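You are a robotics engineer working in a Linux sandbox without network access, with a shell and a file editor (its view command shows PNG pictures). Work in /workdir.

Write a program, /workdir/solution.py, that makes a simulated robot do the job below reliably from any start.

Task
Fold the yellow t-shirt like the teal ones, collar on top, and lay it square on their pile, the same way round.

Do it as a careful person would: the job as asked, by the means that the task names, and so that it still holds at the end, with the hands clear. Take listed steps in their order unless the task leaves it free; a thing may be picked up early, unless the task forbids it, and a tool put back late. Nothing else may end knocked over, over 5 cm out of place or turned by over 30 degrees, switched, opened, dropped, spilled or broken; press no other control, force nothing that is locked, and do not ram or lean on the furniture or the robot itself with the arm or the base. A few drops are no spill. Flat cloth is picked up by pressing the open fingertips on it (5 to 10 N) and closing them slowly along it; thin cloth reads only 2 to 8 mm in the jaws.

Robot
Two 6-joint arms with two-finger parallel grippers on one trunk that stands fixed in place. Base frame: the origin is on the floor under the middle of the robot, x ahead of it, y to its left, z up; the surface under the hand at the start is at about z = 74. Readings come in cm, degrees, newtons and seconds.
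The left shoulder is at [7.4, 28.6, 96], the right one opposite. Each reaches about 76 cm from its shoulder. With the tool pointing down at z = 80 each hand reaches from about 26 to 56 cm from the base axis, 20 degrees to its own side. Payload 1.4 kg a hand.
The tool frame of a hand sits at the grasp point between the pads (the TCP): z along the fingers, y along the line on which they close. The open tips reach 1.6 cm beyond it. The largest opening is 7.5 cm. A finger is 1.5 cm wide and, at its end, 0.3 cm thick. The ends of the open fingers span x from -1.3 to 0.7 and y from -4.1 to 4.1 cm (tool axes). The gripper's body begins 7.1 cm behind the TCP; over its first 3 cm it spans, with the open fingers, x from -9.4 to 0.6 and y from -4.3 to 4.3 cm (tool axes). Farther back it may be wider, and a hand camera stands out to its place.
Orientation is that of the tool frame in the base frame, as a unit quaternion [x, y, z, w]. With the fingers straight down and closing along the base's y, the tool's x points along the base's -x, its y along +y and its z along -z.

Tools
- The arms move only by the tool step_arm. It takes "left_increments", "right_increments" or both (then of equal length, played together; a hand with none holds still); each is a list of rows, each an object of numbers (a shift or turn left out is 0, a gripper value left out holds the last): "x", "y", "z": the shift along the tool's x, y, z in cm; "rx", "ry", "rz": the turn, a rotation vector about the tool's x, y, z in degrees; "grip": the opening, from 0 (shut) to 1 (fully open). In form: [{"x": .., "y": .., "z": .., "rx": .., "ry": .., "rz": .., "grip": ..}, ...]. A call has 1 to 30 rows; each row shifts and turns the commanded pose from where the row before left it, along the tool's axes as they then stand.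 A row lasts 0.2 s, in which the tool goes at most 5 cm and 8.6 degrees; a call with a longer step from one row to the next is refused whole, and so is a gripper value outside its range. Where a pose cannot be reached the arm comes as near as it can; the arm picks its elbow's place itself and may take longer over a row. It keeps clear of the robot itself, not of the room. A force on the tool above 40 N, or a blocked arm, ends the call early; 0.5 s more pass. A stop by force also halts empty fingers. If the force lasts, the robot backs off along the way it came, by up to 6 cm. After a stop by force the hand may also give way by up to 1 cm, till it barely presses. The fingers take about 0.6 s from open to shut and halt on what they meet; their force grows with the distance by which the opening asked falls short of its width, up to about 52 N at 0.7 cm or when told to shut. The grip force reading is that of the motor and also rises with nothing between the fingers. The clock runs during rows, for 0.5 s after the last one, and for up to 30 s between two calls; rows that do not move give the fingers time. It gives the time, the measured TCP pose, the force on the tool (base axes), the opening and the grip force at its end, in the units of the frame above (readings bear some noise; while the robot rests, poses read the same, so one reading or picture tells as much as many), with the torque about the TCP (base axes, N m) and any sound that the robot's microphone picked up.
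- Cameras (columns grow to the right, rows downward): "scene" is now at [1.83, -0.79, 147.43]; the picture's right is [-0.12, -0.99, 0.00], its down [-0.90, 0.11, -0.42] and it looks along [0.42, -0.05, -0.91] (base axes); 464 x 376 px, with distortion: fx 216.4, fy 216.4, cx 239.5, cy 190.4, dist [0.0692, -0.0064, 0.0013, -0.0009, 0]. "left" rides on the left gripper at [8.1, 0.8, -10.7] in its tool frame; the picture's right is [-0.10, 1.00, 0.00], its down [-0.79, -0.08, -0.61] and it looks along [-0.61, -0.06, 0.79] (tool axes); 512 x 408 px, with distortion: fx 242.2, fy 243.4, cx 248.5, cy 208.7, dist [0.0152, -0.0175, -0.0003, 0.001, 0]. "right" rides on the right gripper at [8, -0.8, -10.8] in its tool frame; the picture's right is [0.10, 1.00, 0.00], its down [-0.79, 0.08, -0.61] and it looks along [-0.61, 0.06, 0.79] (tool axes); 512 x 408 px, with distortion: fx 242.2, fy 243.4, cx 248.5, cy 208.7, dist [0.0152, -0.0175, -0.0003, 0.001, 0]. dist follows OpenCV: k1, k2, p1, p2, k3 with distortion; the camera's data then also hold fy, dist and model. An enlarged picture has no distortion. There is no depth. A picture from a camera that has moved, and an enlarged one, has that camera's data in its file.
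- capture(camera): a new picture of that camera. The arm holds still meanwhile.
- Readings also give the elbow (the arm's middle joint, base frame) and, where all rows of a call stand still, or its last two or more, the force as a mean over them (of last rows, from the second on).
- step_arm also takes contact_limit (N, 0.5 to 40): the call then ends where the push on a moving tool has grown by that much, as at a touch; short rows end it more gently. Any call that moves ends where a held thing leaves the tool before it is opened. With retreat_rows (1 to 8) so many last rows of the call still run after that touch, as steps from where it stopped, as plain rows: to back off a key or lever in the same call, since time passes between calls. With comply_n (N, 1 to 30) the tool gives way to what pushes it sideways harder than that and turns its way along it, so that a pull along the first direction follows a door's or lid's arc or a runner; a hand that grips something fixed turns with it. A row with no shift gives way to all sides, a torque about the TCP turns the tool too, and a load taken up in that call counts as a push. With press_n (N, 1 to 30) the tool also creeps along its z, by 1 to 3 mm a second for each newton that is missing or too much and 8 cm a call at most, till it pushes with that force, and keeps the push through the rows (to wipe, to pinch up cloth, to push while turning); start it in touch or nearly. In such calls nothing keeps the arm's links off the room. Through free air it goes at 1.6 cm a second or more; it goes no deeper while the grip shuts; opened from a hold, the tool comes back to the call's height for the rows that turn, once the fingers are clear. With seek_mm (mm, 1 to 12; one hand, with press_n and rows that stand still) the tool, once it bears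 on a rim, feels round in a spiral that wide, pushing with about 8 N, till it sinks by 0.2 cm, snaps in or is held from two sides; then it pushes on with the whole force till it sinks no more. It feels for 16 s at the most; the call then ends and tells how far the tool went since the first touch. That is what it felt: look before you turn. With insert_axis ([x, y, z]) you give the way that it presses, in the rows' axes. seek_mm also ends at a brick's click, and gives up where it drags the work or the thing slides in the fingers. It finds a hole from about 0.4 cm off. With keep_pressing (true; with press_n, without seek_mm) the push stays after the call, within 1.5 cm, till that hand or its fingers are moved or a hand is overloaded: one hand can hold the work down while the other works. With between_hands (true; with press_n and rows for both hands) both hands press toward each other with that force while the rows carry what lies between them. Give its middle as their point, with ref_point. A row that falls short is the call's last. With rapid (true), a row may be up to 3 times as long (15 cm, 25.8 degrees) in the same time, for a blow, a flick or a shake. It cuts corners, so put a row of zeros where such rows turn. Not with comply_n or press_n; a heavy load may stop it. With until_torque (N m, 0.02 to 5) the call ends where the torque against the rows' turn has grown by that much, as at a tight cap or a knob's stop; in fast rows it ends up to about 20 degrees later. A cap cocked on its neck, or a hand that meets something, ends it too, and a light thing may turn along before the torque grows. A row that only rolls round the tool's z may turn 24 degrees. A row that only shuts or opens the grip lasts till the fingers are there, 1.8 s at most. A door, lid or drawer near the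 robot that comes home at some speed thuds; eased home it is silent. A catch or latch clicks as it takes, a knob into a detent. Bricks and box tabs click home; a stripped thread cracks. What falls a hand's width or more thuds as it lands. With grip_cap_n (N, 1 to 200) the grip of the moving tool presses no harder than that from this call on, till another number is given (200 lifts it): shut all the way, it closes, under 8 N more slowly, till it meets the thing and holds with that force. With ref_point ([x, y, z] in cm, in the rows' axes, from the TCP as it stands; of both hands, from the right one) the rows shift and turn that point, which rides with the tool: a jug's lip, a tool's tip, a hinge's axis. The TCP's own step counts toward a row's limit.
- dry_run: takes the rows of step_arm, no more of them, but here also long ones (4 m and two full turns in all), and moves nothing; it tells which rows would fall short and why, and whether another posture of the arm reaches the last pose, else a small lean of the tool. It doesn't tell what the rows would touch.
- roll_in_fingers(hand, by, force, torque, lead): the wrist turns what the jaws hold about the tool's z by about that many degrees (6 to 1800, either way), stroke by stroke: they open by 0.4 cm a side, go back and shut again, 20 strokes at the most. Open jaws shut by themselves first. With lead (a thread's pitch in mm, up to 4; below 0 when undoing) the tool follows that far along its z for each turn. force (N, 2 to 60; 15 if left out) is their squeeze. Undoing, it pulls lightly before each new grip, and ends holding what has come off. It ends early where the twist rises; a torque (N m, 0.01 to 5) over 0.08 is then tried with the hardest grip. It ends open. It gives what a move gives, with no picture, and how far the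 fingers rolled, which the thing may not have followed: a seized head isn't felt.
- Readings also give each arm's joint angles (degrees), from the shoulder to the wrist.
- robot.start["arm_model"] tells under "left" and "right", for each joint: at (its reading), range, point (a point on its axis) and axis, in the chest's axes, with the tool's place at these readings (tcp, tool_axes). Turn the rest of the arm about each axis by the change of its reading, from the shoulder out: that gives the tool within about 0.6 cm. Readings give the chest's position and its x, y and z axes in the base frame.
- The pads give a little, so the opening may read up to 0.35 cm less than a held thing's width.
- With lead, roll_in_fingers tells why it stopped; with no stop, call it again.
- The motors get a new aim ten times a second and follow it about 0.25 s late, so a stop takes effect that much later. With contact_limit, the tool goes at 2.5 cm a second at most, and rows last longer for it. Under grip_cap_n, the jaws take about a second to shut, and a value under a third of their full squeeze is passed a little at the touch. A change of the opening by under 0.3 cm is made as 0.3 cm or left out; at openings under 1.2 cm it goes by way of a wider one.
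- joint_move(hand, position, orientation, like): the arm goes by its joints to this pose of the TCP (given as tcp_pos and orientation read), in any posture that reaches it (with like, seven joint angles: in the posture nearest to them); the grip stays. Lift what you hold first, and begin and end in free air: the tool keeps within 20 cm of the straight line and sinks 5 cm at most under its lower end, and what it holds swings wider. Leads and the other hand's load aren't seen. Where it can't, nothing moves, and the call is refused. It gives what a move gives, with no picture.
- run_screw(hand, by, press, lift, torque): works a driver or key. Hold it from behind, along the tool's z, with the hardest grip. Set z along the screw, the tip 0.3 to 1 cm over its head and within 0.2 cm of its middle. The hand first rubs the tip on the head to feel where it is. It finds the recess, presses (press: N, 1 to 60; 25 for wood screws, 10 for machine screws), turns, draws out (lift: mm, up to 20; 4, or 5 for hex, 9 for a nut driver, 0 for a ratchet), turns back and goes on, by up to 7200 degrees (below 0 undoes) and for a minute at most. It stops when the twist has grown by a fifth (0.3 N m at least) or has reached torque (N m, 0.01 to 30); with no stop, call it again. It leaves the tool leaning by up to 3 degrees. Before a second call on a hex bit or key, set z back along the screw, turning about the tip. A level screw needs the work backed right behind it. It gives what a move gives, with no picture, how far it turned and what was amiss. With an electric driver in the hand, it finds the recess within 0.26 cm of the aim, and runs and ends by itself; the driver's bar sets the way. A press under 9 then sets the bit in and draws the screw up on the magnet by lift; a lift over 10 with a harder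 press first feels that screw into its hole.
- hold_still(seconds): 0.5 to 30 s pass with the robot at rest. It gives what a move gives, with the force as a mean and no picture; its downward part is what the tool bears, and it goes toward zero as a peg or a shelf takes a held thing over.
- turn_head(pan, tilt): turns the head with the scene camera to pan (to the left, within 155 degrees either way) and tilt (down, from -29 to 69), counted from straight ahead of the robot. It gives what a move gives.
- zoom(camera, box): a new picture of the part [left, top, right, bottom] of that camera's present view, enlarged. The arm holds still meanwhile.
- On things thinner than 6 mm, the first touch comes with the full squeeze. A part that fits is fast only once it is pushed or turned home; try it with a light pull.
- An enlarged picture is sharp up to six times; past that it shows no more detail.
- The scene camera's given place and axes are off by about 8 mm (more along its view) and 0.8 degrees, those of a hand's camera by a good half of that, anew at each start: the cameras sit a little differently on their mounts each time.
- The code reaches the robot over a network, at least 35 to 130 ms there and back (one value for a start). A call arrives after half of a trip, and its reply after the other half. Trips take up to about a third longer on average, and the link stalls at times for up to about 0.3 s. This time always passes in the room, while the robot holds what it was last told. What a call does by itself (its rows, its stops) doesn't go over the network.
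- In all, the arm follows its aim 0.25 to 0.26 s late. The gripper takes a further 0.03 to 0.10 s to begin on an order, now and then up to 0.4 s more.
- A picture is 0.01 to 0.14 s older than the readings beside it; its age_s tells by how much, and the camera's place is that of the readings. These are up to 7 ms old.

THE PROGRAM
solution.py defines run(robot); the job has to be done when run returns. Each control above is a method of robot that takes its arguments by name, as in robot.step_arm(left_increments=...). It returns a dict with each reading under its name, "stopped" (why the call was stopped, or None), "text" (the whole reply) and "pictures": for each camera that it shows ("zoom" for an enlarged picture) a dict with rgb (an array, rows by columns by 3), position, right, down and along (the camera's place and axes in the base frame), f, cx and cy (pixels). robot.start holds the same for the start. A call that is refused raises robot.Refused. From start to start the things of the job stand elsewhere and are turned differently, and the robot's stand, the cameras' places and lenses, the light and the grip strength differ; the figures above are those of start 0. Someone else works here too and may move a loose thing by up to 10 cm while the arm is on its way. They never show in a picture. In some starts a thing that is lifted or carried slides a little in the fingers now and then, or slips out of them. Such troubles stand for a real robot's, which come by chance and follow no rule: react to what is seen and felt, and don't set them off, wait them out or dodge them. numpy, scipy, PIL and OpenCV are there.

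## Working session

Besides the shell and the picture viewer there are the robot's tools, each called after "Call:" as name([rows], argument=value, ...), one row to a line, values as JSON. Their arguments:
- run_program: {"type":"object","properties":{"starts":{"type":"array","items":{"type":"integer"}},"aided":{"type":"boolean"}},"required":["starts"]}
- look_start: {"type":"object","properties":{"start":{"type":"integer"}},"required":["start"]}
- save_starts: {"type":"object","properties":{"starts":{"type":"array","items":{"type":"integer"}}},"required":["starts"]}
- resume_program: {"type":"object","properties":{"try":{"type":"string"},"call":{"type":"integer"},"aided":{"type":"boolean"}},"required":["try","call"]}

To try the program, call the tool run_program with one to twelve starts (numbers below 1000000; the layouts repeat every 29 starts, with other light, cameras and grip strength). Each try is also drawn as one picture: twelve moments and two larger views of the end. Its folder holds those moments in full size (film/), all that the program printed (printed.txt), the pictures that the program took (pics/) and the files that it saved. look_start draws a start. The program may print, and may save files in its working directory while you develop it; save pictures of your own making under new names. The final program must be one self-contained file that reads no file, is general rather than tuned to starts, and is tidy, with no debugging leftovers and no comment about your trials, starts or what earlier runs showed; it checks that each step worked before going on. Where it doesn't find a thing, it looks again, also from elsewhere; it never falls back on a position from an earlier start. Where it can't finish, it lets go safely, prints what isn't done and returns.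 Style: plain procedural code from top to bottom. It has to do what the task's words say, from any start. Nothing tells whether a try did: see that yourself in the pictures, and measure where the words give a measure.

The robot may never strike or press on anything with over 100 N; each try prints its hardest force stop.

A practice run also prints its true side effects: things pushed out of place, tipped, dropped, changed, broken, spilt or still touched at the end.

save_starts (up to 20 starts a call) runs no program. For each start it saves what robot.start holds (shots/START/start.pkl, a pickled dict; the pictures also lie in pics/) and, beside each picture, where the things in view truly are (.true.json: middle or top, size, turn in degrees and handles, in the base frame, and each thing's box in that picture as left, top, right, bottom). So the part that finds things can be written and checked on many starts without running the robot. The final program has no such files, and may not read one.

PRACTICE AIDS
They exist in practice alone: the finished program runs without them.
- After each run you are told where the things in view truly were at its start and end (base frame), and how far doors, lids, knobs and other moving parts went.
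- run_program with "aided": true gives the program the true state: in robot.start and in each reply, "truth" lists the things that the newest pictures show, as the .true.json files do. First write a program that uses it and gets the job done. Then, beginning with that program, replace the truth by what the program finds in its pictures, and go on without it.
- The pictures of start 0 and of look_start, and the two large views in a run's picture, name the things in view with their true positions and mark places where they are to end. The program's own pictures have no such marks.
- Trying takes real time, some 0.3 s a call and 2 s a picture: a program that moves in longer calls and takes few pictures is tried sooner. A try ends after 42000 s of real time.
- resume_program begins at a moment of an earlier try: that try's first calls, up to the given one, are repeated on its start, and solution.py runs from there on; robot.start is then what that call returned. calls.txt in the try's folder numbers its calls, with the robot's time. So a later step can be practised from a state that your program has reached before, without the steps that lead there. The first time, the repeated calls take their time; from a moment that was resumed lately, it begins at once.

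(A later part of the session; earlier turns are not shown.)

```bash
cd /workdir && ls runs dev && cat dev/mock.py dev/sheet.py dev/crop.py dev/h.py dev/ed.py && ls runs/023*/ && cat runs/023*/*/log.txt 2>/dev/null | head -5
```

```text
dev:
big.py
crop.py
e1.py
e2.py
e3.py
e4.py
ed.py
h.py
kin.py
lib0.py
lib1.py
mk.sh
mock.py
per.py
sheet.py
t1.py
t10.py
t11.py
t2.py
t3.py
t4.py
t5.py
t6.py
t7.py
t8.py
t9.py
vis0.py

runs:
002_start1
004_start0
005_start0
006_start12
006_start19
006_start27
007_start16
007_start21
008_start19
009_start12
009_start19
010_start12
011_start12
012_start12
013_start12
014_start12
015_start12
016_start12
017_start12
018_start12
019_start12
020_start12
023_start26
023_start6
import sys,os,json,pickle,importlib,time
sys.path.insert(0,'/workdir'); os.makedirs('/tmp/mock',exist_ok=True); os.chdir('/tmp/mock')
import numpy as np, cv2
import solution as S
from solution import Rotation,unit,place,local,turn,TIP,HANDS,heading_of
def shot(s):
    st=pickle.load(open(f'/workdir/shots/{s}/start.pkl','rb'))
    tj=json.load(open(f'/workdir/shots/{s}/pics/000_scene.true.json')); tj=tj if isinstance(tj,list) else tj.get('things',tj)
    pile=[(np.array(t['centre']),t['yaw']+90) for t in tj if 'size' in t and t['centre'][2]>76]
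    y=[t for t in tj if 'neck' in t][0]; o=np.mean(y['own_corners'][:2],0)
    return st,(o,heading_of(np.array(y['neck'])-o)),pile[0] if pile else shot(s+29)[2]
class Mock:
    class Refused(Exception): pass
    def __init__(m,s):
        m.start,m.frame,m.pile=shot(s); m.stage=0; m.clock=0; m.warn={}
        m.p={h:np.array(m.start[h+'_tcp_pos']) for h in HANDS}; m.R={h:Rotation.from_quat(m.start[h+'_orientation']).as_matrix() for h in HANDS}
        m.gap={h:7.5 for h in HANDS}; m.held=False; m.scene=m.start['pictures']['scene']; m.poly=S.outline(S.SPREAD); m.z=(.3,.4)
        m.cam={h:{k:m.R[h].T@(np.array(m.start['pictures'][h][k])-(m.p[h] if k=='position' else 0)) for k in('position','right','down','along')} for h in HANDS}
    def tip(m,h): return m.p[h]+m.R[h]@TIP
    def reply(m):
        r=dict(clock=m.clock,stopped=None,text='clock')
        for h in HANDS: r.update({h+'_tcp_pos':list(m.p[h]),h+'_orientation':list(Rotation.from_matrix(m.R[h]).as_quat()),h+'_wrist_force':[0,0,0],h+'_finger_gap':max(m.gap[h],.3),h+'_finger_force':0})
        return r
    def turn_head(m,**k): return m.reply()
    def hold_still(m,**k): return m.reply()
    def dry_run(m,**k): return dict(text='ok')
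    def step_arm(m,left_increments=None,right_increments=None,**k):
        rows={h:r for h,r in zip(HANDS,(left_increments,right_increments)) if r}; n={len(r) for r in rows.values()}; assert len(n)==1 and max(n)<=30
        who=[f.f_code.co_name for f in(sys._getframe(2),sys._getframe(3))]
        h0=list(rows)[0]; t0,R0=m.tip(h0),m.R[h0]; m.clock+=.6+.2*max(n)
        for h,rs in rows.items():
            for r in rs:
                d=np.array([r.get(a,0) for a in'xyz']); w=np.array([r.get('r'+a,0) for a in'xyz'])
                assert np.linalg.norm(d)<5 and np.linalg.norm(w)<8.6,(who,d,w)
                m.p[h]=m.p[h]+m.R[h]@d; m.R[h]=m.R[h]@turn(w); m.gap[h]=r.get('grip',m.gap[h]/7.5)*7.5
                j,sl=S.joints(h,(m.tip(h),m.R[h]))
                if sl<.2 or abs(j[5])>118 or abs(j[3])>88 or j[2]>175: m.warn[(*who,h,'reach')]=(j.round(),round(sl,1))
                c=m.p[h]+m.R[h]@m.cam[h]['position']
                if c[0]<18.6 and c[2]<90 and abs(c[1])<46: m.warn[(*who,h,'plate')]=c.round(1)
        if 'press_n' in k and m.gap[h0]>1:
            Q=m.R[h0]@R0.T; a=heading_of(Q[:,0]); m.frame=(m.tip(h0)+turn([0,0,a])@(m.frame[0]-t0),m.frame[1]+a)
        elif 'press_n' in k: m.held=True; m.grab=local(m.frame,m.tip(h0))
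        elif m.held:
            if m.stage==2 and len(m.poly)>4:
                m.frame=(place(m.frame,38,0),m.frame[1]+180); m.poly=np.array([(-5,9),(19,9),(19,-9),(-5,-9)])
            if m.stage==3 and m.gap[h0]<1:
                m.frame=(place((m.tip(h0),m.frame[1]),*-m.grab),m.frame[1]); m.z=(4.5,5.5)
            if m.gap[h0]>1:
                m.held=False; m.stage+=1
                if m.stage==1: m.poly=S.outline(S.SPREAD,9)
                if m.stage==2: m.poly=S.outline(S.SPREAD,9,9)
                if m.stage==3: m.poly=S.outline(S.FOLDED); m.frame=(place(m.frame,10,0),m.frame[1]); m.z=(.5,1.5)
        return m.reply()
    def draw(m,p,plate=True):
        p=dict(p); im=np.full(p['rgb'].shape,(220,195,165),'u1')
        for fr,poly,zs,col in((m.pile,S.outline(S.FOLDED),(1.5,3),(70,120,120)),(m.frame,m.poly,m.z,(190,130,40)),(([0,0],0),np.array([(5,55),(19.5,55),(19.5,-55),(5,-55)]),(0,)*plate,(50,50,50))):
            poly=np.vstack([np.linspace(a,b,8) for a,b in zip(poly,np.roll(poly,-1,0))])
            for z in zs: cv2.fillPoly(im,[(S.project(p,[place(fr,u,v,z) for u,v in poly])*16).clip(-1e6,1e6).astype('i4')],col,shift=4)
        p['rgb']=im; return p
    def capture(m,camera):
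        if camera=='scene': return dict(pictures=dict(scene=m.draw(m.scene)))
        p=dict(m.start['pictures'][camera]); p.update({k:m.R[camera]@v+(m.p[camera] if k=='position' else 0) for k,v in m.cam[camera].items()})
        p['rgb']=np.full(p['rgb'].shape,200,'u1'); return dict(pictures={camera:p})
    def zoom(m,camera,box):
        p={k:v for k,v in m.scene.items() if k not in('dist','fy')}; k=464/max(box[2]-box[0],box[3]-box[1])
        p.update(f=p['f']*k,cx=(p['cx']-box[0])*k,cy=(p['cy']-box[1])*k,rgb=np.zeros((int((box[3]-box[1])*k),int((box[2]-box[0])*k),3),'u1'))
        return dict(pictures=dict(zoom=m.draw(p)))
if hasattr(S,'note'):
    S.note=(print if '-v' in sys.argv else lambda *a:None); S.keep=lambda *a,**k:None; S.cap=lambda *a:None
for s in [int(a) for a in sys.argv[1:] if a!='-v'] or range(29):
    m=Mock(s); S.state.clear(); t=time.process_time(); S.run(m)
    print(s,'stage',m.stage,'clock %.0f cpu %.1f'%(m.clock,time.process_time()-t),local(m.pile,m.frame[0]).round(1),round(m.frame[1]-m.pile[1],1),m.warn or '')
import sys,glob
from PIL import Image,ImageDraw
# usage: sheet.py cols run:lo:hi[:kind] ...
cols=int(sys.argv[1]); f=[]
for a in sys.argv[2:]:
    a=a.split(':'); d=sorted(glob.glob('runs/*'+a[0]))[-1]; lo=int(a[1]) if len(a)>1 and a[1] else 1; hi=int(a[2]) if len(a)>2 and a[2] else 9999; k=a[3] if len(a)>3 else ''
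    f+=[p for p in sorted(glob.glob(d+'/pics/*'+k+'.png')) if lo<=int(p.split('/')[-1].split('_')[0])<=hi]
w=min(1800//cols,600); h=w*408//512
W=Image.new('RGB',(w*cols,h*((len(f)+cols-1)//cols)))
for i,p in enumerate(f):
    im=Image.open(p).convert('RGB'); s=min(w/im.width,h/im.height)
    im=im.resize((int(im.width*s),int(im.height*s)),Image.LANCZOS); ImageDraw.Draw(im).text((3,3),p[5:].replace('/pics',''),fill=(255,0,0))
    W.paste(im,(w*(i%cols),h*(i//cols)))
W.save('pics/a.png'); print(len(f))
import sys,glob
from PIL import Image,ImageDraw
cols=int(sys.argv[1]); f=[]
for a in sys.argv[2:]:
    r,ns=a.split(':'); d=sorted(glob.glob('runs/*'+r))[-1]; f+=[glob.glob(f'{d}/pics/{int(n):03d}_*.png')[0] for n in ns.split(',')]
w=1800//cols; W=Image.new('RGB',(w*cols,w*((len(f)+cols-1)//cols)))
for i,p in enumerate(f):
    im=Image.open(p).convert('RGB').crop((140,60,360,280)).resize((w,w),Image.LANCZOS).point(lambda v:int(255*(v/255)**.75)); ImageDraw.Draw(im).text((3,3),p[5:],fill=(255,0,0)); W.paste(im,(w*(i%cols),w*(i//cols)))
W.save('pics/a.png')
import json,glob,os,sys
os.chdir('/workdir')
for f in ('a_base','dbg','b_move','c_see'): exec(open(f'src/{f}.py').read())
note=print
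def keep(*a,**k): pass
def load(p):
    d={k:(np.array(v) if isinstance(v,list) else v) for k,v in json.load(open(p.replace('.png','.json'))).items()}
    d['rgb']=cv2.imread(p)[...,::-1].copy(); return d
def top(pic,x0,x1,y0,y1,z=74.3,s=10,grid=5):
    X,Y=np.meshgrid(x1-np.arange(int((x1-x0)*s))/s,y1-np.arange(int((y1-y0)*s))/s,indexing='ij')
    uv=project(pic,np.stack([X,Y,X*0+z],-1)).astype('f4')
    im=cv2.remap(pic['rgb'],uv[...,0],uv[...,1],cv2.INTER_CUBIC)
    if grid:
        for x in range(int(np.ceil(x0/grid))*grid,int(x1)+1,grid):
            r=min(int((x1-x)*s),im.shape[0]-1); im[r,::4]=(0,0,255); cv2.putText(im,str(x),(0,r),0,.35,(255,0,0))
        for y in range(int(np.ceil(y0/grid))*grid,int(y1)+1,grid):
            c=min(int((y1-y)*s),im.shape[1]-1); im[::4,c]=(0,0,255); cv2.putText(im,str(y),(c,10),0,.35,(255,0,0))
    return im
def shot(s):
    st=pickle.load(open(f'shots/{s}/start.pkl','rb'))
    tj=json.load(open(f'shots/{s}/pics/000_scene.true.json')); tj=tj if isinstance(tj,list) else tj.get('things',tj)
    pile=[(np.array(t['centre']),t['yaw']+90) for t in tj if 'size' in t and t['centre'][2]>76]
    y=[t for t in tj if 'neck' in t][0]; o=np.mean(y['own_corners'][:2],0)
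    return st,(o,heading_of(np.array(y['neck'])-o)),pile[0] if pile else None
def sub(f,a,b,n=1):
    p='/workdir/src/'+f+'.py'; s=open(p).read(); assert s.count(a)>=1,(f,a); open(p,'w').write(s.replace(a,b) if n==0 else s.replace(a,b,n))
def func(f,name,new):
    import re
    p='/workdir/src/'+f+'.py'; s=open(p).read(); a=s.index('def '+name+'('); m=re.search(r'\n\n\n(?=\S)',s[a:]); b=a+m.start() if m else len(s.rstrip())
    open(p,'w').write(s[:a]+new.strip('\n')+s[b:])
runs/023_start26/:
calls.txt
film
film.png
k01_loc.pkl
k02_loc.pkl
k03_loc.pkl
k04_loc.pkl
k05_loc.pkl
k06_loc.pkl
k07_loc.pkl
k08_loc.pkl
k09_loc.pkl
k10_loc.pkl
k11_loc.pkl
k12_loc.pkl
k13_loc.pkl
k14_loc.pkl
log.txt
pics
printed.txt
solution.py
state_001.4_look_round.z
state_006.6_square_up.z
state_019.1_fold_left_side.z
state_019.1_square_up.z
state_045.2_fold_left_side.z
state_045.2_fold_right_side.z
state_066.4_fold_right_side.z
state_066.4_turn_round.z
state_081.5_turn_round.z
state_096.2_fold_in_half.z
state_096.2_turn_round.z
state_115.5_fold_in_half.z
state_115.5_line_up.z
state_129.2_line_up.z
state_132.6_lay_on_pile.z

runs/023_start6/:
calls.txt
film
film.png
k01_loc.pkl
k02_loc.pkl
log.txt
pics
printed.txt
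solution.py
state_001.2_look_round.z
state_006.6_square_up.z
state_017.9_fold_left_side.z
state_017.9_square_up.z
```

View /workdir/start0/pics/000_scene.png

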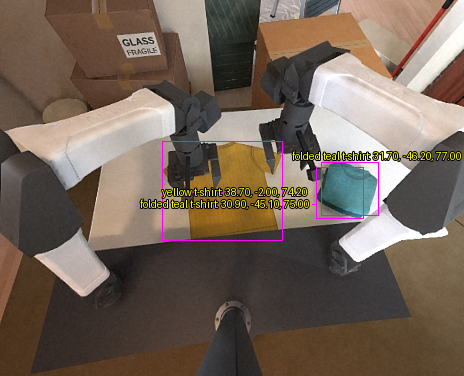

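```bash
cd /workdir && grep -v "'size'" runs/023_start26/log.txt | cut -c1-220 | sed -n 1,110p; ls runs/023_start26/pics | grep png | tr '\n' ' '
```

```text
== look_round at 1.4
   17   4.2 park l [32.95 33.08 91.01] err [-0.05  0.08  0.01] 0.3deg F [2.0, 0.1, 0.0] gap 7.49 0.0 
   17   4.2 park r [ 29.9  -55.01  90.96] err [-0.1  -0.01 -0.04] 0.3deg F [-2.1, 1.7, -1.2] gap 7.49 0.0 
   pile [ 27.5 -29.4  74. ] 1.8 seen 0.74 excess 0.4
   26   6.6 park r [ 33.06 -28.91  91.01] err [0.06 0.09 0.01] 0.4deg F [0.3, -0.6, -0.1] gap 7.49 0.1 
== square_up at 6.6
   flat [21.6  4.  74. ] 13.1 seen 0.97 excess 0.2
   truth {'centre': [40.6, 8.9, 74.2], 'top_z': 74.8, 'own_corners': [[23.8, -10.2, 74.2], [17.3, 19.2, 74.2], [45.5, 33.6, 74.3], [55.4, -11.4, 74.3]], 'neck': [58.1, 12.8, 74.2]}
   34   9.3 press_on l [42.66 21.27 78.86] err [-0.03  0.08  0.16] 0.3deg F [-2.0, 0.9, 0.0] gap 3.06 0.1 
   34   9.3 press_on r [48.25 -2.36 78.66] err [ 0.13 -0.17 -0.04] 0.5deg F [-3.8, -2.0, -0.8] gap 3.06 0.1 
   locate left [ 0.99  0.1   0.46 -0.26 -0.22  1.56] share 0.99 191 [-0.08  0.3  -0.04]
   locate right [ 1.27 -0.52  0.09 -0.56  2.23 -4.45] share 1.00 156 [ 0.06 -0.38  0.08]
   46  11.0 press_on l [41.75 21.05 74.77] err [ 0.06 -0.04  0.01] 0.4deg F [0.0, 1.1, 1.0] gap 3.06 0.0 
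   46  11.0 press_on r [46.94 -1.75 74.79] err [ 0.09 -0.08  0.03] 0.1deg F [-1.1, 0.0, -0.4] gap 3.06 0.2 
   70  12.1 press_on l [41.79 21.05 74.4 ] err [ 0.1  -0.04 -0.36] 0.3deg F [-1.7, 0.3, 6.1] gap 3.06 0.1 
   70  12.1 press_on r [46.99 -1.68 74.53] err [ 0.14 -0.01 -0.23] 0.3deg F [-2.2, -1.7, 4.8] gap 3.06 0.0 
  173  15.5 slide l [51.51 12.23 74.5 ] err [-0.04  0.09  0.27] 0.2deg F [-3.7, 0.6, 2.2] gap 3.06 0.1 
  173  15.5 slide r [ 51.36 -10.57  74.55] err [0.38 0.44 0.1 ] 1.3deg F [2.0, 1.9, 6.2] gap 3.02 0.2 
  206  16.6 slide l [51.52 12.2  79.22] err [-0.01  0.04 -0.13] 0.3deg F [-0.4, -0.4, -1.3] gap 3.06 0.1 
  206  16.6 slide r [ 51.08 -10.92  79.  ] err [0.01 0.01 0.03] 0.5deg F [-0.8, -0.5, -0.2] gap 3.06 0.1 
  222  19.1 park l [33.02 33.01 90.96] err [ 0.02  0.01 -0.04] 0.4deg F [-1.5, 0.9, 0.1] gap 3.06 0.1 
  222  19.1 park r [ 32.97 -28.99  91.21] err [-0.03  0.01  0.21] 0.4deg F [0.2, 0.1, -0.1] gap 3.06 0.0 
== square_up at 19.1
   flat [28.   1.5 74. ] 0.2 seen 1.00 excess 0.3
   truth {'centre': [47.4, 1.6, 74.2], 'top_z': 74.8, 'own_corners': [[26.9, -13.2, 74.2], [27.3, 16.9, 74.2], [56.8, 24.5, 74.2], [57.4, -21.3, 74.2]], 'neck': [65.3, 1.7, 74.2]}
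== fold_left_side at 19.1
   after [28.1  1.6 74. ] 0.0 seen 0.73 excess 11.3
   truth {'centre': [47.4, 1.6, 74.2], 'top_z': 74.8, 'own_corners': [[26.9, -13.2, 74.2], [27.3, 16.9, 74.2], [56.8, 24.5, 74.2], [57.4, -21.3, 74.2]], 'neck': [65.3, 1.7, 74.2]}
   before [28.   1.5 74. ] 0.1 seen 1.00 excess 0.3
  261  25.0 press_on l [55.3  23.4  78.75] err [-0.04 -0.03  0.05] 0.6deg F [-4.8, 0.7, -0.1] gap 3.35 0.0 
  261  25.0 press_on r [29.11 16.21 78.87] err [ 0.15 -0.01  0.17] 0.6deg F [-2.1, -4.5, 0.0] gap 3.35 0.0 
   locate left [ 1.22  0.13  0.14 -0.11 -0.19  1.46] share 1.00 129 [-0.08  0.3  -0.04]
   locate right [ 1.8  -1.75 -0.01 -1.77  0.12 -5.1 ] share 1.00 138 [ 0.11 -0.38  0.11]
  284  26.7 press_on l [55.18 23.33 74.67] err [ 0.06 -0.06  0.07] 0.3deg F [1.1, 0.4, 0.7] gap 3.35 0.1 
  284  26.7 press_on r [28.52 17.34 74.59] err [ 0.08 -0.1   0.09] 0.2deg F [-0.4, -1.3, 1.8] gap 3.35 0.0 
  334  27.9 press_on l [55.21 23.37 74.2 ] err [ 0.09 -0.02 -0.4 ] 0.2deg F [2.7, 0.8, 8.2] gap 3.35 0.1 
  334  27.9 press_on r [28.65 17.28 74.47] err [ 0.21 -0.16 -0.03] 0.5deg F [-0.2, 0.1, 6.2] gap 3.35 0.4 
  380  29.4 pinch l [55.86 22.16 74.13] err [-0.25  0.16  0.51] 0.9deg F [-3.0, 2.3, 8.3] gap 0.36 42.5 
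  380  29.4 pinch r [28.97 16.26 74.54] err [0.47 0.51 0.51] 1.6deg F [-0.9, 4.3, 8.1] gap 0.22 51.3 
  473  32.9 fold_side l [55.96 -0.34 75.87] err [0.08 0.03 0.07] 0.7deg F [-0.3, -0.2, 1.1] gap 0.32 42.6 
  473  32.9 fold_side r [29.25  9.68 75.76] err [0.27 0.05 0.16] 0.7deg F [-0.6, -0.5, 1.1] gap 0.22 50.6 
  719  39.8 stroke_off l [55.98 -2.45 82.67] err [ 0.1  -0.08 -0.13] 0.3deg F [4.1, -2.2, -0.4] gap 1.94 0.1 
  719  39.8 stroke_off r [29.03  7.45 82.48] err [ 0.05 -0.18 -0.12] 0.6deg F [0.2, -0.7, -1.4] gap 1.91 0.0 
  735  45.2 park l [33.13 32.95 91.09] err [ 0.13 -0.05  0.09] 0.3deg F [-1.1, -0.1, 0.5] gap 1.94 0.1 
  735  45.2 park r [ 33.03 -29.04  91.02] err [ 0.03 -0.04  0.02] 0.3deg F [-1.1, -0.4, -0.7] gap 1.91 0.0 
== fold_left_side at 45.2
   after [27.   0.1 74. ] 2.2 seen 0.81 excess 0.4
   truth {'centre': [46.9, -0.6, 74.5], 'top_z': 76.9, 'own_corners': [[26.6, -12.3, 74.2], [27.8, 6.6, 75.8], [56.3, -3.0, 76.1], [57.0, -20.5, 74.2]], 'neck': [64.8, 2.5, 74.2]}
== fold_right_side at 45.2
   after [27.7  0.1 74. ] 2.1 seen 0.68 excess 11.3
   truth {'centre': [46.9, -0.6, 74.5], 'top_z': 76.9, 'own_corners': [[26.6, -12.3, 74.2], [27.8, 6.6, 75.8], [56.3, -3.0, 76.1], [57.0, -20.5, 74.2]], 'neck': [64.8, 2.5, 74.2]}
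   before [27.   0.1 74. ] 2.2 seen 0.81 excess 0.3
  751  51.1 press_on r [ 54.65 -18.54  78.64] err [-0.11 -0.12 -0.06] 0.3deg F [2.5, 0.7, 0.8] gap 3.42 0.1 
  751  51.1 press_on l [ 28.47 -12.01  78.64] err [-0.12  0.01 -0.06] 0.2deg F [1.4, -3.1, -0.8] gap 3.46 0.1 
   locate right [ 1.94 -0.78 -0.24 -0.08  1.19 -4.32] share 1.00 164 [ 0.05 -0.44  0.08]
   locate left [ 1.65  0.42  0.03  0.42 -0.13  1.78] share 0.99 137 [-0.04  0.36  0.  ]
  769  52.8 press_on r [ 54.69 -19.3   74.68] err [0.07 0.08 0.07] 0.5deg F [-3.8, 0.0, 0.7] gap 3.42 0.1 
  769  52.8 press_on l [ 28.15 -12.3   74.63] err [-0.01  0.    0.13] 0.3deg F [-0.5, -0.3, 1.3] gap 3.46 0.1 
  804  54.0 press_on r [ 54.7  -19.3   74.24] err [ 0.08  0.08 -0.37] 0.6deg F [-1.2, -0.5, 7.1] gap 3.42 0.1 
  804  54.0 press_on l [ 28.23 -12.23  74.41] err [ 0.07  0.08 -0.09] 0.5deg F [-2.0, 0.5, 6.7] gap 3.46 0.0 
  854  55.5 pinch r [ 55.3  -18.19  74.2 ] err [-0.24 -0.24  0.46] 0.9deg F [-4.1, -2.5, 7.0] gap 0.22 38.5 
  854  55.5 pinch l [ 28.56 -11.24  74.43] err [ 0.4  -0.63  0.5 ] 1.6deg F [-1.8, -2.3, 9.2] gap 0.29 32.7 
  995  59.0 fold_side r [54.6   3.12 75.8 ] err [ 0.13 -0.16  0.  ] 0.7deg F [2.3, 1.3, 0.3] gap 0.22 38.3 
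  995  59.0 fold_side l [28.53 -8.53 75.76] err [0.08 0.01 0.16] 0.4deg F [-0.4, 0.1, 1.8] gap 0.25 31.1 
 1061  61.2 stroke_off r [54.58  5.27 82.52] err [ 0.18 -0.   -0.28] 0.3deg F [-1.4, -1.2, -0.9] gap 1.91 0.0 
 1061  61.2 stroke_off l [28.28 -6.56 82.64] err [-0.1  -0.01  0.04] 0.2deg F [-0.4, 0.1, -1.5] gap 1.94 0.1 
 1072  66.4 park l [32.93 33.1  90.97] err [-0.07  0.1  -0.03] 0.2deg F [-2.0, -0.3, -0.7] gap 1.94 0.0 
 1072  66.4 park r [ 33.06 -28.96  90.98] err [ 0.06  0.04 -0.02] 0.5deg F [-1.1, -0.6, -0.7] gap 1.91 0.1 
== fold_right_side at 66.4
   after [27.9  0.9 74. ] -1.3 seen 0.81 excess 0.2
   truth {'centre': [46.6, 1.3, 74.7], 'top_z': 77.1, 'own_corners': [[26.5, -6.3, 76.0], [27.8, 7.1, 75.8], [55.5, -2.8, 75.8], [54.7, 4.6, 75.4]], 'neck': [64.4, 1.2, 74.2]}
== turn_round at 66.4
   strip [27.9  0.9 74. ] -1.2 seen 0.81 excess 0.2
   truth {'centre': [46.6, 1.3, 74.7], 'top_z': 77.1, 'own_corners': [[26.5, -6.3, 76.0], [27.8, 7.1, 75.8], [55.5, -2.8, 75.8], [54.7, 4.6, 75.4]], 'neck': [64.4, 1.2, 74.2]}
 1082  70.1 press_on l [38.38  5.86 78.88] err [ 0.04 -0.01  0.18] 0.2deg F [-0.9, 0.8, 1.4] gap 1.55 0.1 
 1082  70.1 press_on r [52.83 -4.59 78.85] err [0.02 0.04 0.15] 0.4deg F [-4.5, -2.8, -0.3] gap 1.51 0.0 
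   locate left [ 1.71  0.22 -0.12  0.86 -0.78  1.16] share 1.00 116 [-0.08  0.3  -0.04]
   locate right [ 1.01 -0.42 -0.41 -2.77 -0.26 -5.35] share 1.00 107 [ 0.16 -0.39  0.15]
 1097  71.8 press_on l [38.3   5.95 74.86] err [ 0.02 -0.13  0.1 ] 0.3deg F [-0.1, 0.7, 1.6] gap 1.55 0.3 
 1097  71.8 press_on r [53.64 -5.06 74.89] err [-0.1  -0.06  0.13] 0.3deg F [1.5, 0.3, 2.4] gap 1.51 0.2 
 1130  73.4 press_on l [38.37  5.93 74.64] err [ 0.09 -0.14 -0.12] 0.4deg F [-2.0, 0.9, 6.7] gap 1.44 0.1 
 1130  73.4 press_on r [53.64 -4.98 74.77] err [-0.1   0.02  0.01] 0.3deg F [-2.6, -1.4, 4.3] gap 1.51 0.0 
 1253  77.1 slide l [50.12  7.28 74.7 ] err [-0.05  0.22  0.28] 0.7deg F [1.5, -0.2, 3.0] gap 1.44 0.1 
 1253  77.1 slide r [40.9  -5.92 74.68] err [ 2.26  0.47 -0.04] 5.0deg F [4.4, -0.5, 12.1] gap 1.51 0.1 
 1273  78.2 slide l [50.18  7.19 79.21] err [ 0.01  0.11 -0.32] 0.4deg F [-0.7, 1.1, -0.9] gap 1.44 0.1 
 1273  78.2 slide r [38.84 -6.35 78.64] err [-0.2   0.09  0.36] 0.6deg F [1.1, 0.4, -1.1] gap 1.51 0.0 
 1280  81.5 park l [32.96 33.   90.96] err [-0.04 -0.   -0.04] 0.4deg F [1.6, 0.6, 0.8] gap 1.44 0.1 
 1280  81.5 park r [ 32.74 -28.96  91.1 ] err [-0.26  0.04  0.1 ] 0.3deg F [0.2, 0.5, -0.5] gap 1.51 0.0 
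== turn_round at 81.5
   strip [44.6 18.8 74. ] -80.4 seen 0.82 excess 1.2
   truth {'centre': [46.2, 0.1, 74.7], 'top_z': 76.9, 'own_corners': [[33.9, 17.4, 75.9], [49.4, 19.2, 75.5], [43.4, -8.8, 75.8], [50.5, -7.0, 75.4]], 'neck': [48.5, -17.1, 74.2]}
 1289  85.1 press_on l [39.24  5.72 78.74] err [-0.01 -0.08  0.04] 0.2deg F [-2.6, 1.7, 0.6] gap 1.44 0.0 
 1289  85.1 press_on r [53.69 -6.26 79.01] err [-0.02  0.18  0.31] 0.6deg F [-0.7, -0.1, -0.9] gap 1.51 0.0 
   locate left [ 1.32  0.48  0.13 -0.2   1.09  1.19] share 0.98 253 [-0.08  0.36 -0.04]
   locate right [ 1.18 -0.27  0.08 -1.27 -0.6  -4.89] share 1.00 119 [ 0.1  -0.44  0.11]
 1303  86.8 press_on l [39.69  5.41 74.9 ] err [ 0.05 -0.13  0.14] 0.2deg F [-1.2, -0.5, 1.2] gap 1.44 0.0 
 1303  86.8 press_on r [53.42 -6.47 75.  ] err [-0.12  0.12  0.24] 0.3deg F [-0.1, -0.9, 0.9] gap 1.51 0.1 
 1327  88.0 press_on l [39.73  5.47 74.64] err [ 0.09 -0.07 -0.12] 0.2deg F [-2.0, 1.8, 7.3] gap 1.44 0.1 
 1327  88.0 press_on r [53.39 -6.38 74.63] err [-0.14  0.21 -0.13] 0.2deg F [2.9, 1.0, 8.1] gap 1.51 0.4 
 1445  91.8 slide l [54.87  4.59 74.84] err [-0.06  0.17  0.46] 0.6deg F [-3.3, 2.7, 1.4] gap 1.44 0.5 
 1445  91.8 slide r [40.67 -4.87 74.68] err [1.16 0.12 0.4 ] 2.8deg F [2.3, -1.6, 10.5] gap 1.51 0.1 
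 1468  92.9 slide l [54.95  4.48 79.47] err [ 0.04 -0.05 -0.29] 0.5deg F [-0.7, -0.2, -0.7] gap 1.44 0.1 
 1468  92.9 slide r [39.37 -5.   78.96] err [-0.31 -0.    0.32] 0.5deg F [0.5, -0.7, -0.7] gap 1.51 0.0 
 1476  96.2 park l [33.04 32.93 90.98] err [ 0.04 -0.07 -0.02] 0.6deg F [-0.6, -0.3, -0.4] gap 1.44 0.1 
 1476  96.2 park r [ 32.87 -28.91  91.01] err [-0.13  0.09  0.01] 0.4deg F [0.5, -0.6, -0.6] gap 1.51 0.0 
== turn_round at 96.2
   strip [70.6  3.6 74. ] -173.4 seen 0.73 excess 0.4
   truth {'centre': [48.6, 0.8, 74.7], 'top_z': 76.8, 'own_corners': [[67.2, 10.5, 75.8], [67.7, -1.5, 75.4], [39.7, 4.2, 75.7], [41.2, -3.1, 75.3]], 'neck': [31.1, -0.9, 74.2]}
== fold_in_half at 96.2
   half [31.7 -1.3 74. ] 5.6 length 38.3 width 16.9
000_left.png 000_right.png 000_scene.png 003_scene.png 004_zoom.png 006_scene.png 007_zoom.png 009_zoom.png 010_left.png 011_right.png 015_left.png 016_right.png 018_left.png 019_right.png 023_scene.png 024_zoom.png 025_scene.png 026_zoom.png 029_zoom.png 030_left.png 031_right.png 034_left.png 035_right.png 037_left.png 038_right.png 041_left.png 042_right.png 047_scene.png 048_zoom.png 049_scene.png 050_zoom.png 053_zoom.png 054_right.png 055_left.png 058_right.png 059_left.png 061_right.png 062_left.png 065_left.png 066_right.png 070_scene.png 071_zoom.png 072_scene.png 073_zoom.png 075_zoom.png 076_left.png 077_right.png 081_left.png 082_right.png 084_left.png 085_right.png 089_scene.png 090_zoom.png 092_zoom.png 093_left.png 094_right.png 098_left.png 099_right.png 102_left.png 103_right.png 106_scene.png 107_zoom.png 108_scene.png 109_zoom.png 111_zoom.png 112_right.png 113_left.png 117_right.png 118_left.png 120_right.png 121_left.png 123_zoom.png 124_left.png 125_right.png 130_scene.png 131_zoom.png 133_scene.png 134_zoom.png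 135_scene.png 136_zoom.png 138_zoom.png 139_right.png 143_right.png 145_right.png 149_scene.png 150_zoom.png 151_scene.png 152_zoom.png 154_zoom.png 155_right.png 158_right.png 161_right.png 163_zoom.png 164_right.png 166_zoom.png 167_right.png 169_zoom.png 170_right.png 173_right.png 175_zoom.png 177_scene.png 178_zoom.png 
```

View /workdir/runs/023_start26/film.png

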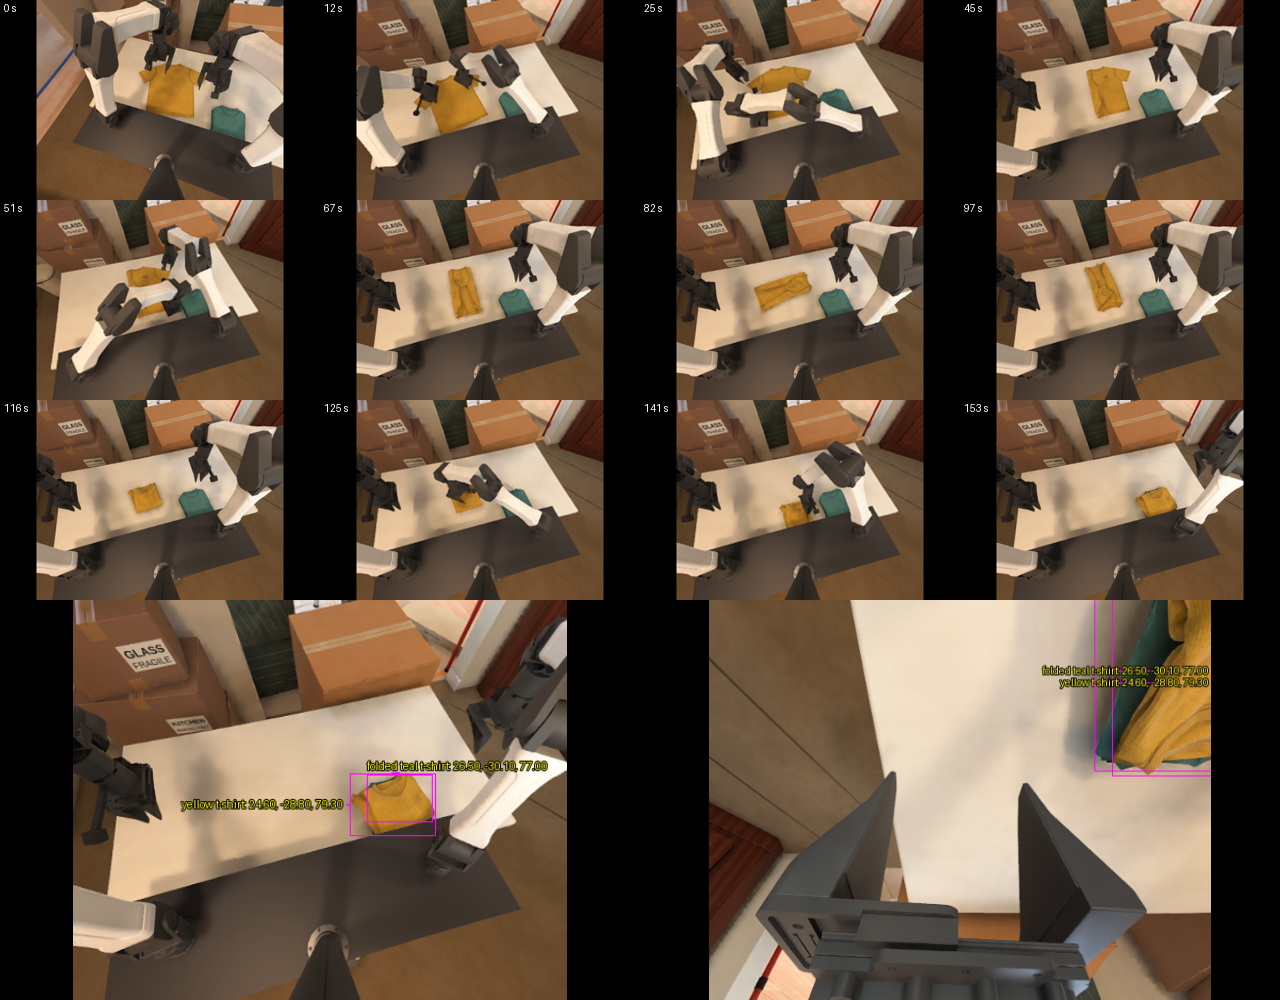

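```bash
cd /workdir && python3 dev/sheet.py 4 023_start26:30:48 023_start26:71:71
```

```text
11
```

View /workdir/pics/a.png

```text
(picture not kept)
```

```bash
cd /workdir && grep -n "def fold" -A48 runs/009_start12/solution.py | head -90; ls runs/009_start12/pics | grep png | tr '\n' ' '; ls runs/009_start19/pics | grep png | tr '\n' ' '; sed -n 1,30p runs/023_start26/calls.txt | cut -c1-100
```

```text
000_left.png 000_right.png 000_scene.png 002_zoom.png 003_scene.png 008_left.png 009_right.png 012_zoom.png 016_left.png 017_right.png 019_left.png 020_right.png 023_left.png 024_right.png 027_left.png 028_right.png 032_zoom.png 036_left.png 037_right.png 039_left.png 040_right.png 042_left.png 043_right.png 047_left.png 048_right.png 051_zoom.png 055_left.png 056_right.png 058_left.png 059_right.png 062_left.png 063_right.png 066_zoom.png 067_left.png 068_right.png 071_zoom.png 072_left.png 073_right.png 077_zoom.png 078_zoom.png 000_left.png 000_right.png 000_scene.png 002_zoom.png 003_scene.png 007_left.png 009_right.png 012_zoom.png 016_left.png 017_right.png 019_left.png 020_right.png 023_left.png 024_right.png 027_left.png 028_right.png 032_zoom.png 036_left.png 037_right.png 039_left.png 040_right.png 042_left.png 044_right.png 047_left.png 048_right.png 052_zoom.png 056_left.png 057_right.png 060_left.png 061_right.png 063_left.png 064_right.png 068_zoom.png 069_left.png 070_right.png 072_zoom.png 073_left.png 074_right.png 078_zoom.png 079_zoom.png 1 1.4 s turn_head
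2 4.2 s step_arm
3 4.2 s capture
4 4.5 s zoom
5 6.6 s step_arm
6 6.7 s capture
7 6.8 s zoom
8 9.3 s step_arm
9 9.3 s zoom
10 9.4 s capture
11 9.6 s capture
12 11.0 s step_arm
13 12.1 s step_arm
14 12.2 s capture
15 12.2 s capture
16 15.5 s step_arm
17 15.5 s capture
18 15.6 s capture
19 16.6 s step_arm
20 19.1 s step_arm
21 19.1 s capture
22 19.3 s zoom
23 19.7 s capture
24 19.8 s zoom
25 25.0 s step_arm
26 25.1 s zoom
27 25.2 s capture
28 25.3 s capture
29 26.7 s step_arm
30 27.9 s step_arm
```

```bash
cd /workdir && grep -n "^def " runs/009_start12/solution.py | tail -8; awk '/^def side/,0' runs/009_start12/solution.py | cut -c1-220 | head -50; tail -60 runs/009_start12/solution.py | cut -c1-240 | head -45; python3 dev/sheet.py 4 009_start12:19:32 009_start12:51:51 009_start19:27:32 009_start19:52:52
```

```text
145:def frame():
148:def FF(o,ang): return lambda u,v,z: np.array([o[0],o[1],z])+unit(ang)*u+unit(ang+90)*v
149:def away():
151:def slide(o,ang,o1):
162:def sidefold(o,ang,s,var):
181:def half(o,ang,var):
205:def main(robot):
218:def run(robot):
def sidefold(o,ang,s,var):
    F=lambda u,v,z: FF(o,ang)(u,v*s,z)
    T=lambda yaw,lean=0,tw=0: tool(ang+s*yaw,lean,ang+s*tw)
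    far,near=('left','right') if s>0 else ('right','left')
    op=3; bite=2.2
    c=np.array([28.0,22.5]); nrm=np.array([.53,-.85])
    g=c+nrm*(bite-op/2)
    P={far:dict(tip=F(*g,75),R=T(32),creep=(F(*nrm,0)-F(0,0,0))*op/2,end=F(g[0]+.53*op/2,18.7-(g[1]-.85*op/2)+.8,75.8),R1=T([25,10][var],32,-10),H=9.5)}
    P[near]=dict(tip=F(2.2,15.1-bite+op/2,75),R=T([10,178][var]),creep=unit(ang-s*85)*op/2,end=F(2.3,6.2,75.6),R1=T([5,172][var],50,[97,90][var]),H=3.5)
    move({far:at(F(25,21,80),T(25)),near:at(F(4,8,82),T([10,160][var]))},grip=op/7.5,step=4.9)
    move({h:at(q['tip']-q['R'][:,2]*.3,q['R']) for h,q in P.items()})
    cap('left');cap('right')
    pinch(HANDS,op,{h:q['creep'] for h,q in P.items()})
    paths={h:arc(h,q['end'],q['R1'],q['H'],14) for h,q in P.items()}
    dry(paths)
    play(paths,'arc')
    cap('left');cap('right')
    d=unit(ang-s*90)
    play({h:[(S[h][0]+d*a+UP*b,S[h][1],g) for a,b,g in((0,0,.25),(.8,0,None),(1.6,0,None),(2.4,.3,None),(3,1.5,None),(3,4,None),(3,7,None))] for h in HANDS},'release')
def half(o,ang,var):
    F=FF(o,ang); sg={'left':1,'right':-1}
    op=3.5; bite=2.5
    R={h:tool(ang-90*sg[h],28,ang-90*sg[h]) for h in HANDS}
    move({h:at(F(bite-op/2,6.5*sg[h],79),R[h]) for h in HANDS},grip=op/7.5,step=4.9)
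    move({h:at(F(bite-op/2,6.3*sg[h],74.6)-R[h][:,2]*1.5,R[h]) for h in HANDS})
    cap('left');cap('right')
    pinch(HANDS,op,{h:unit(ang)*op/2 for h in HANDS},still=6)
    back=[10,6][var]
    way=np.array([(2.5,74.5),(20-back,92),(37-back,77.3)])
    paths={}
    for h in HANDS:
        a=tipof(S[h]); out=[]
        for t in np.arange(1,25)/24:
            u=np.interp(t,[0,.5,1],way[:,0]); z=74.5+2.8*t**3+17*(.5*np.sin(np.pi*t)+.5*(1-abs(2*t-1)))
            p=a+unit(ang)*(u-2.5); p[2]=z
            Q=Rot.from_rotvec(np.radians([8,20][var]*t)*unit(ang-90)).as_matrix()@R[h]
            out.append((*at(p,Q),None))
        paths[h]=out
    dry(paths)
    play({h:p[:12] for h,p in paths.items()},'half'); view([46,0],27); cap('left');cap('right'); truth()
    play({h:p[12:] for h,p in paths.items()},'half'); view([46,0],27); cap('left');cap('right')
    d=unit(ang)
    play({h:[(S[h][0]+d*a+UP*b,S[h][1],g) for a,b,g in((0,0,.3),(.8,0,None),(1.6,0,None),(2.4,.3,None),(2.4,1.5,None),(1,4,None),(-1,6,None))] for h in HANDS},'release')
def main(robot):
    init(robot); S['scene']=robot.start['pictures']['scene']
    o,ang=frame(); var=int(o[1]>0)
    move({'left':([30,38,92],tool(0)),'right':([30,-35,92],tool(0))},step=4.9); view(o+[20,0],28); cap('scene')
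    slide(o,ang,np.array([25.5,0]))
    away(); o,ang=frame()
    sidefold(o,ang,1,var)
def sidefold(o,ang,s,var):
    F=lambda u,v,z: FF(o,ang)(u,v*s,z)
    T=lambda yaw,lean=0,tw=0: tool(ang+s*yaw,lean,ang+s*tw)
    far,near=('left','right') if s>0 else ('right','left')
    op=3; bite=2.2
    c=np.array([28.0,22.5]); nrm=np.array([.53,-.85])
    g=c+nrm*(bite-op/2)
    P={far:dict(tip=F(*g,75),R=T(32),creep=(F(*nrm,0)-F(0,0,0))*op/2,end=F(g[0]+.53*op/2,18.7-(g[1]-.85*op/2)+.8,75.8),R1=T([25,10][var],32,-10),H=9.5)}
    P[near]=dict(tip=F(2.2,15.1-bite+op/2,75),R=T([10,178][var]),creep=unit(ang-s*85)*op/2,end=F(2.3,6.2,75.6),R1=T([5,172][var],50,[97,90][var]),H=3.5)
    move({far:at(F(25,21,80),T(25)),near:at(F(4,8,82),T([10,160][var]))},grip=op/7.5,step=4.9)
    move({h:at(q['tip']-q['R'][:,2]*.3,q['R']) for h,q in P.items()})
    cap('left');cap('right')
    pinch(HANDS,op,{h:q['creep'] for h,q in P.items()})
    paths={h:arc(h,q['end'],q['R1'],q['H'],14) for h,q in P.items()}
    dry(paths)
    play(paths,'arc')
    cap('left');cap('right')
    d=unit(ang-s*90)
    play({h:[(S[h][0]+d*a+UP*b,S[h][1],g) for a,b,g in((0,0,.25),(.8,0,None),(1.6,0,None),(2.4,.3,None),(3,1.5,None),(3,4,None),(3,7,None))] for h in HANDS},'release')
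def half(o,ang,var):
    F=FF(o,ang); sg={'left':1,'right':-1}
    op=3.5; bite=2.5
    R={h:tool(ang-90*sg[h],28,ang-90*sg[h]) for h in HANDS}
    move({h:at(F(bite-op/2,6.5*sg[h],79),R[h]) for h in HANDS},grip=op/7.5,step=4.9)
    move({h:at(F(bite-op/2,6.3*sg[h],74.6)-R[h][:,2]*1.5,R[h]) for h in HANDS})
    cap('left');cap('right')
    pinch(HANDS,op,{h:unit(ang)*op/2 for h in HANDS},still=6)
    back=[10,6][var]
    way=np.array([(2.5,74.5),(20-back,92),(37-back,77.3)])
    paths={}
    for h in HANDS:
        a=tipof(S[h]); out=[]
        for t in np.arange(1,25)/24:
            u=np.interp(t,[0,.5,1],way[:,0]); z=74.5+2.8*t**3+17*(.5*np.sin(np.pi*t)+.5*(1-abs(2*t-1)))
            p=a+unit(ang)*(u-2.5); p[2]=z
            Q=Rot.from_rotvec(np.radians([8,20][var]*t)*unit(ang-90)).as_matrix()@R[h]
            out.append((*at(p,Q),None))
        paths[h]=out
    dry(paths)
    play({h:p[:12] for h,p in paths.items()},'half'); view([46,0],27); cap('left');cap('right'); truth()
    play({h:p[12:] for h,p in paths.items()},'half'); view([46,0],27); cap('left');cap('right')
    d=unit(ang)
    play({h:[(S[h][0]+d*a+UP*b,S[h][1],g) for a,b,g in((0,0,.3),(.8,0,None),(1.6,0,None),(2.4,.3,None),(2.4,1.5,None),(1,4,None),(-1,6,None))] for h in HANDS},'release')
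def main(robot):
    init(robot); S['scene']=robot.start['pictures']['scene']
12
```

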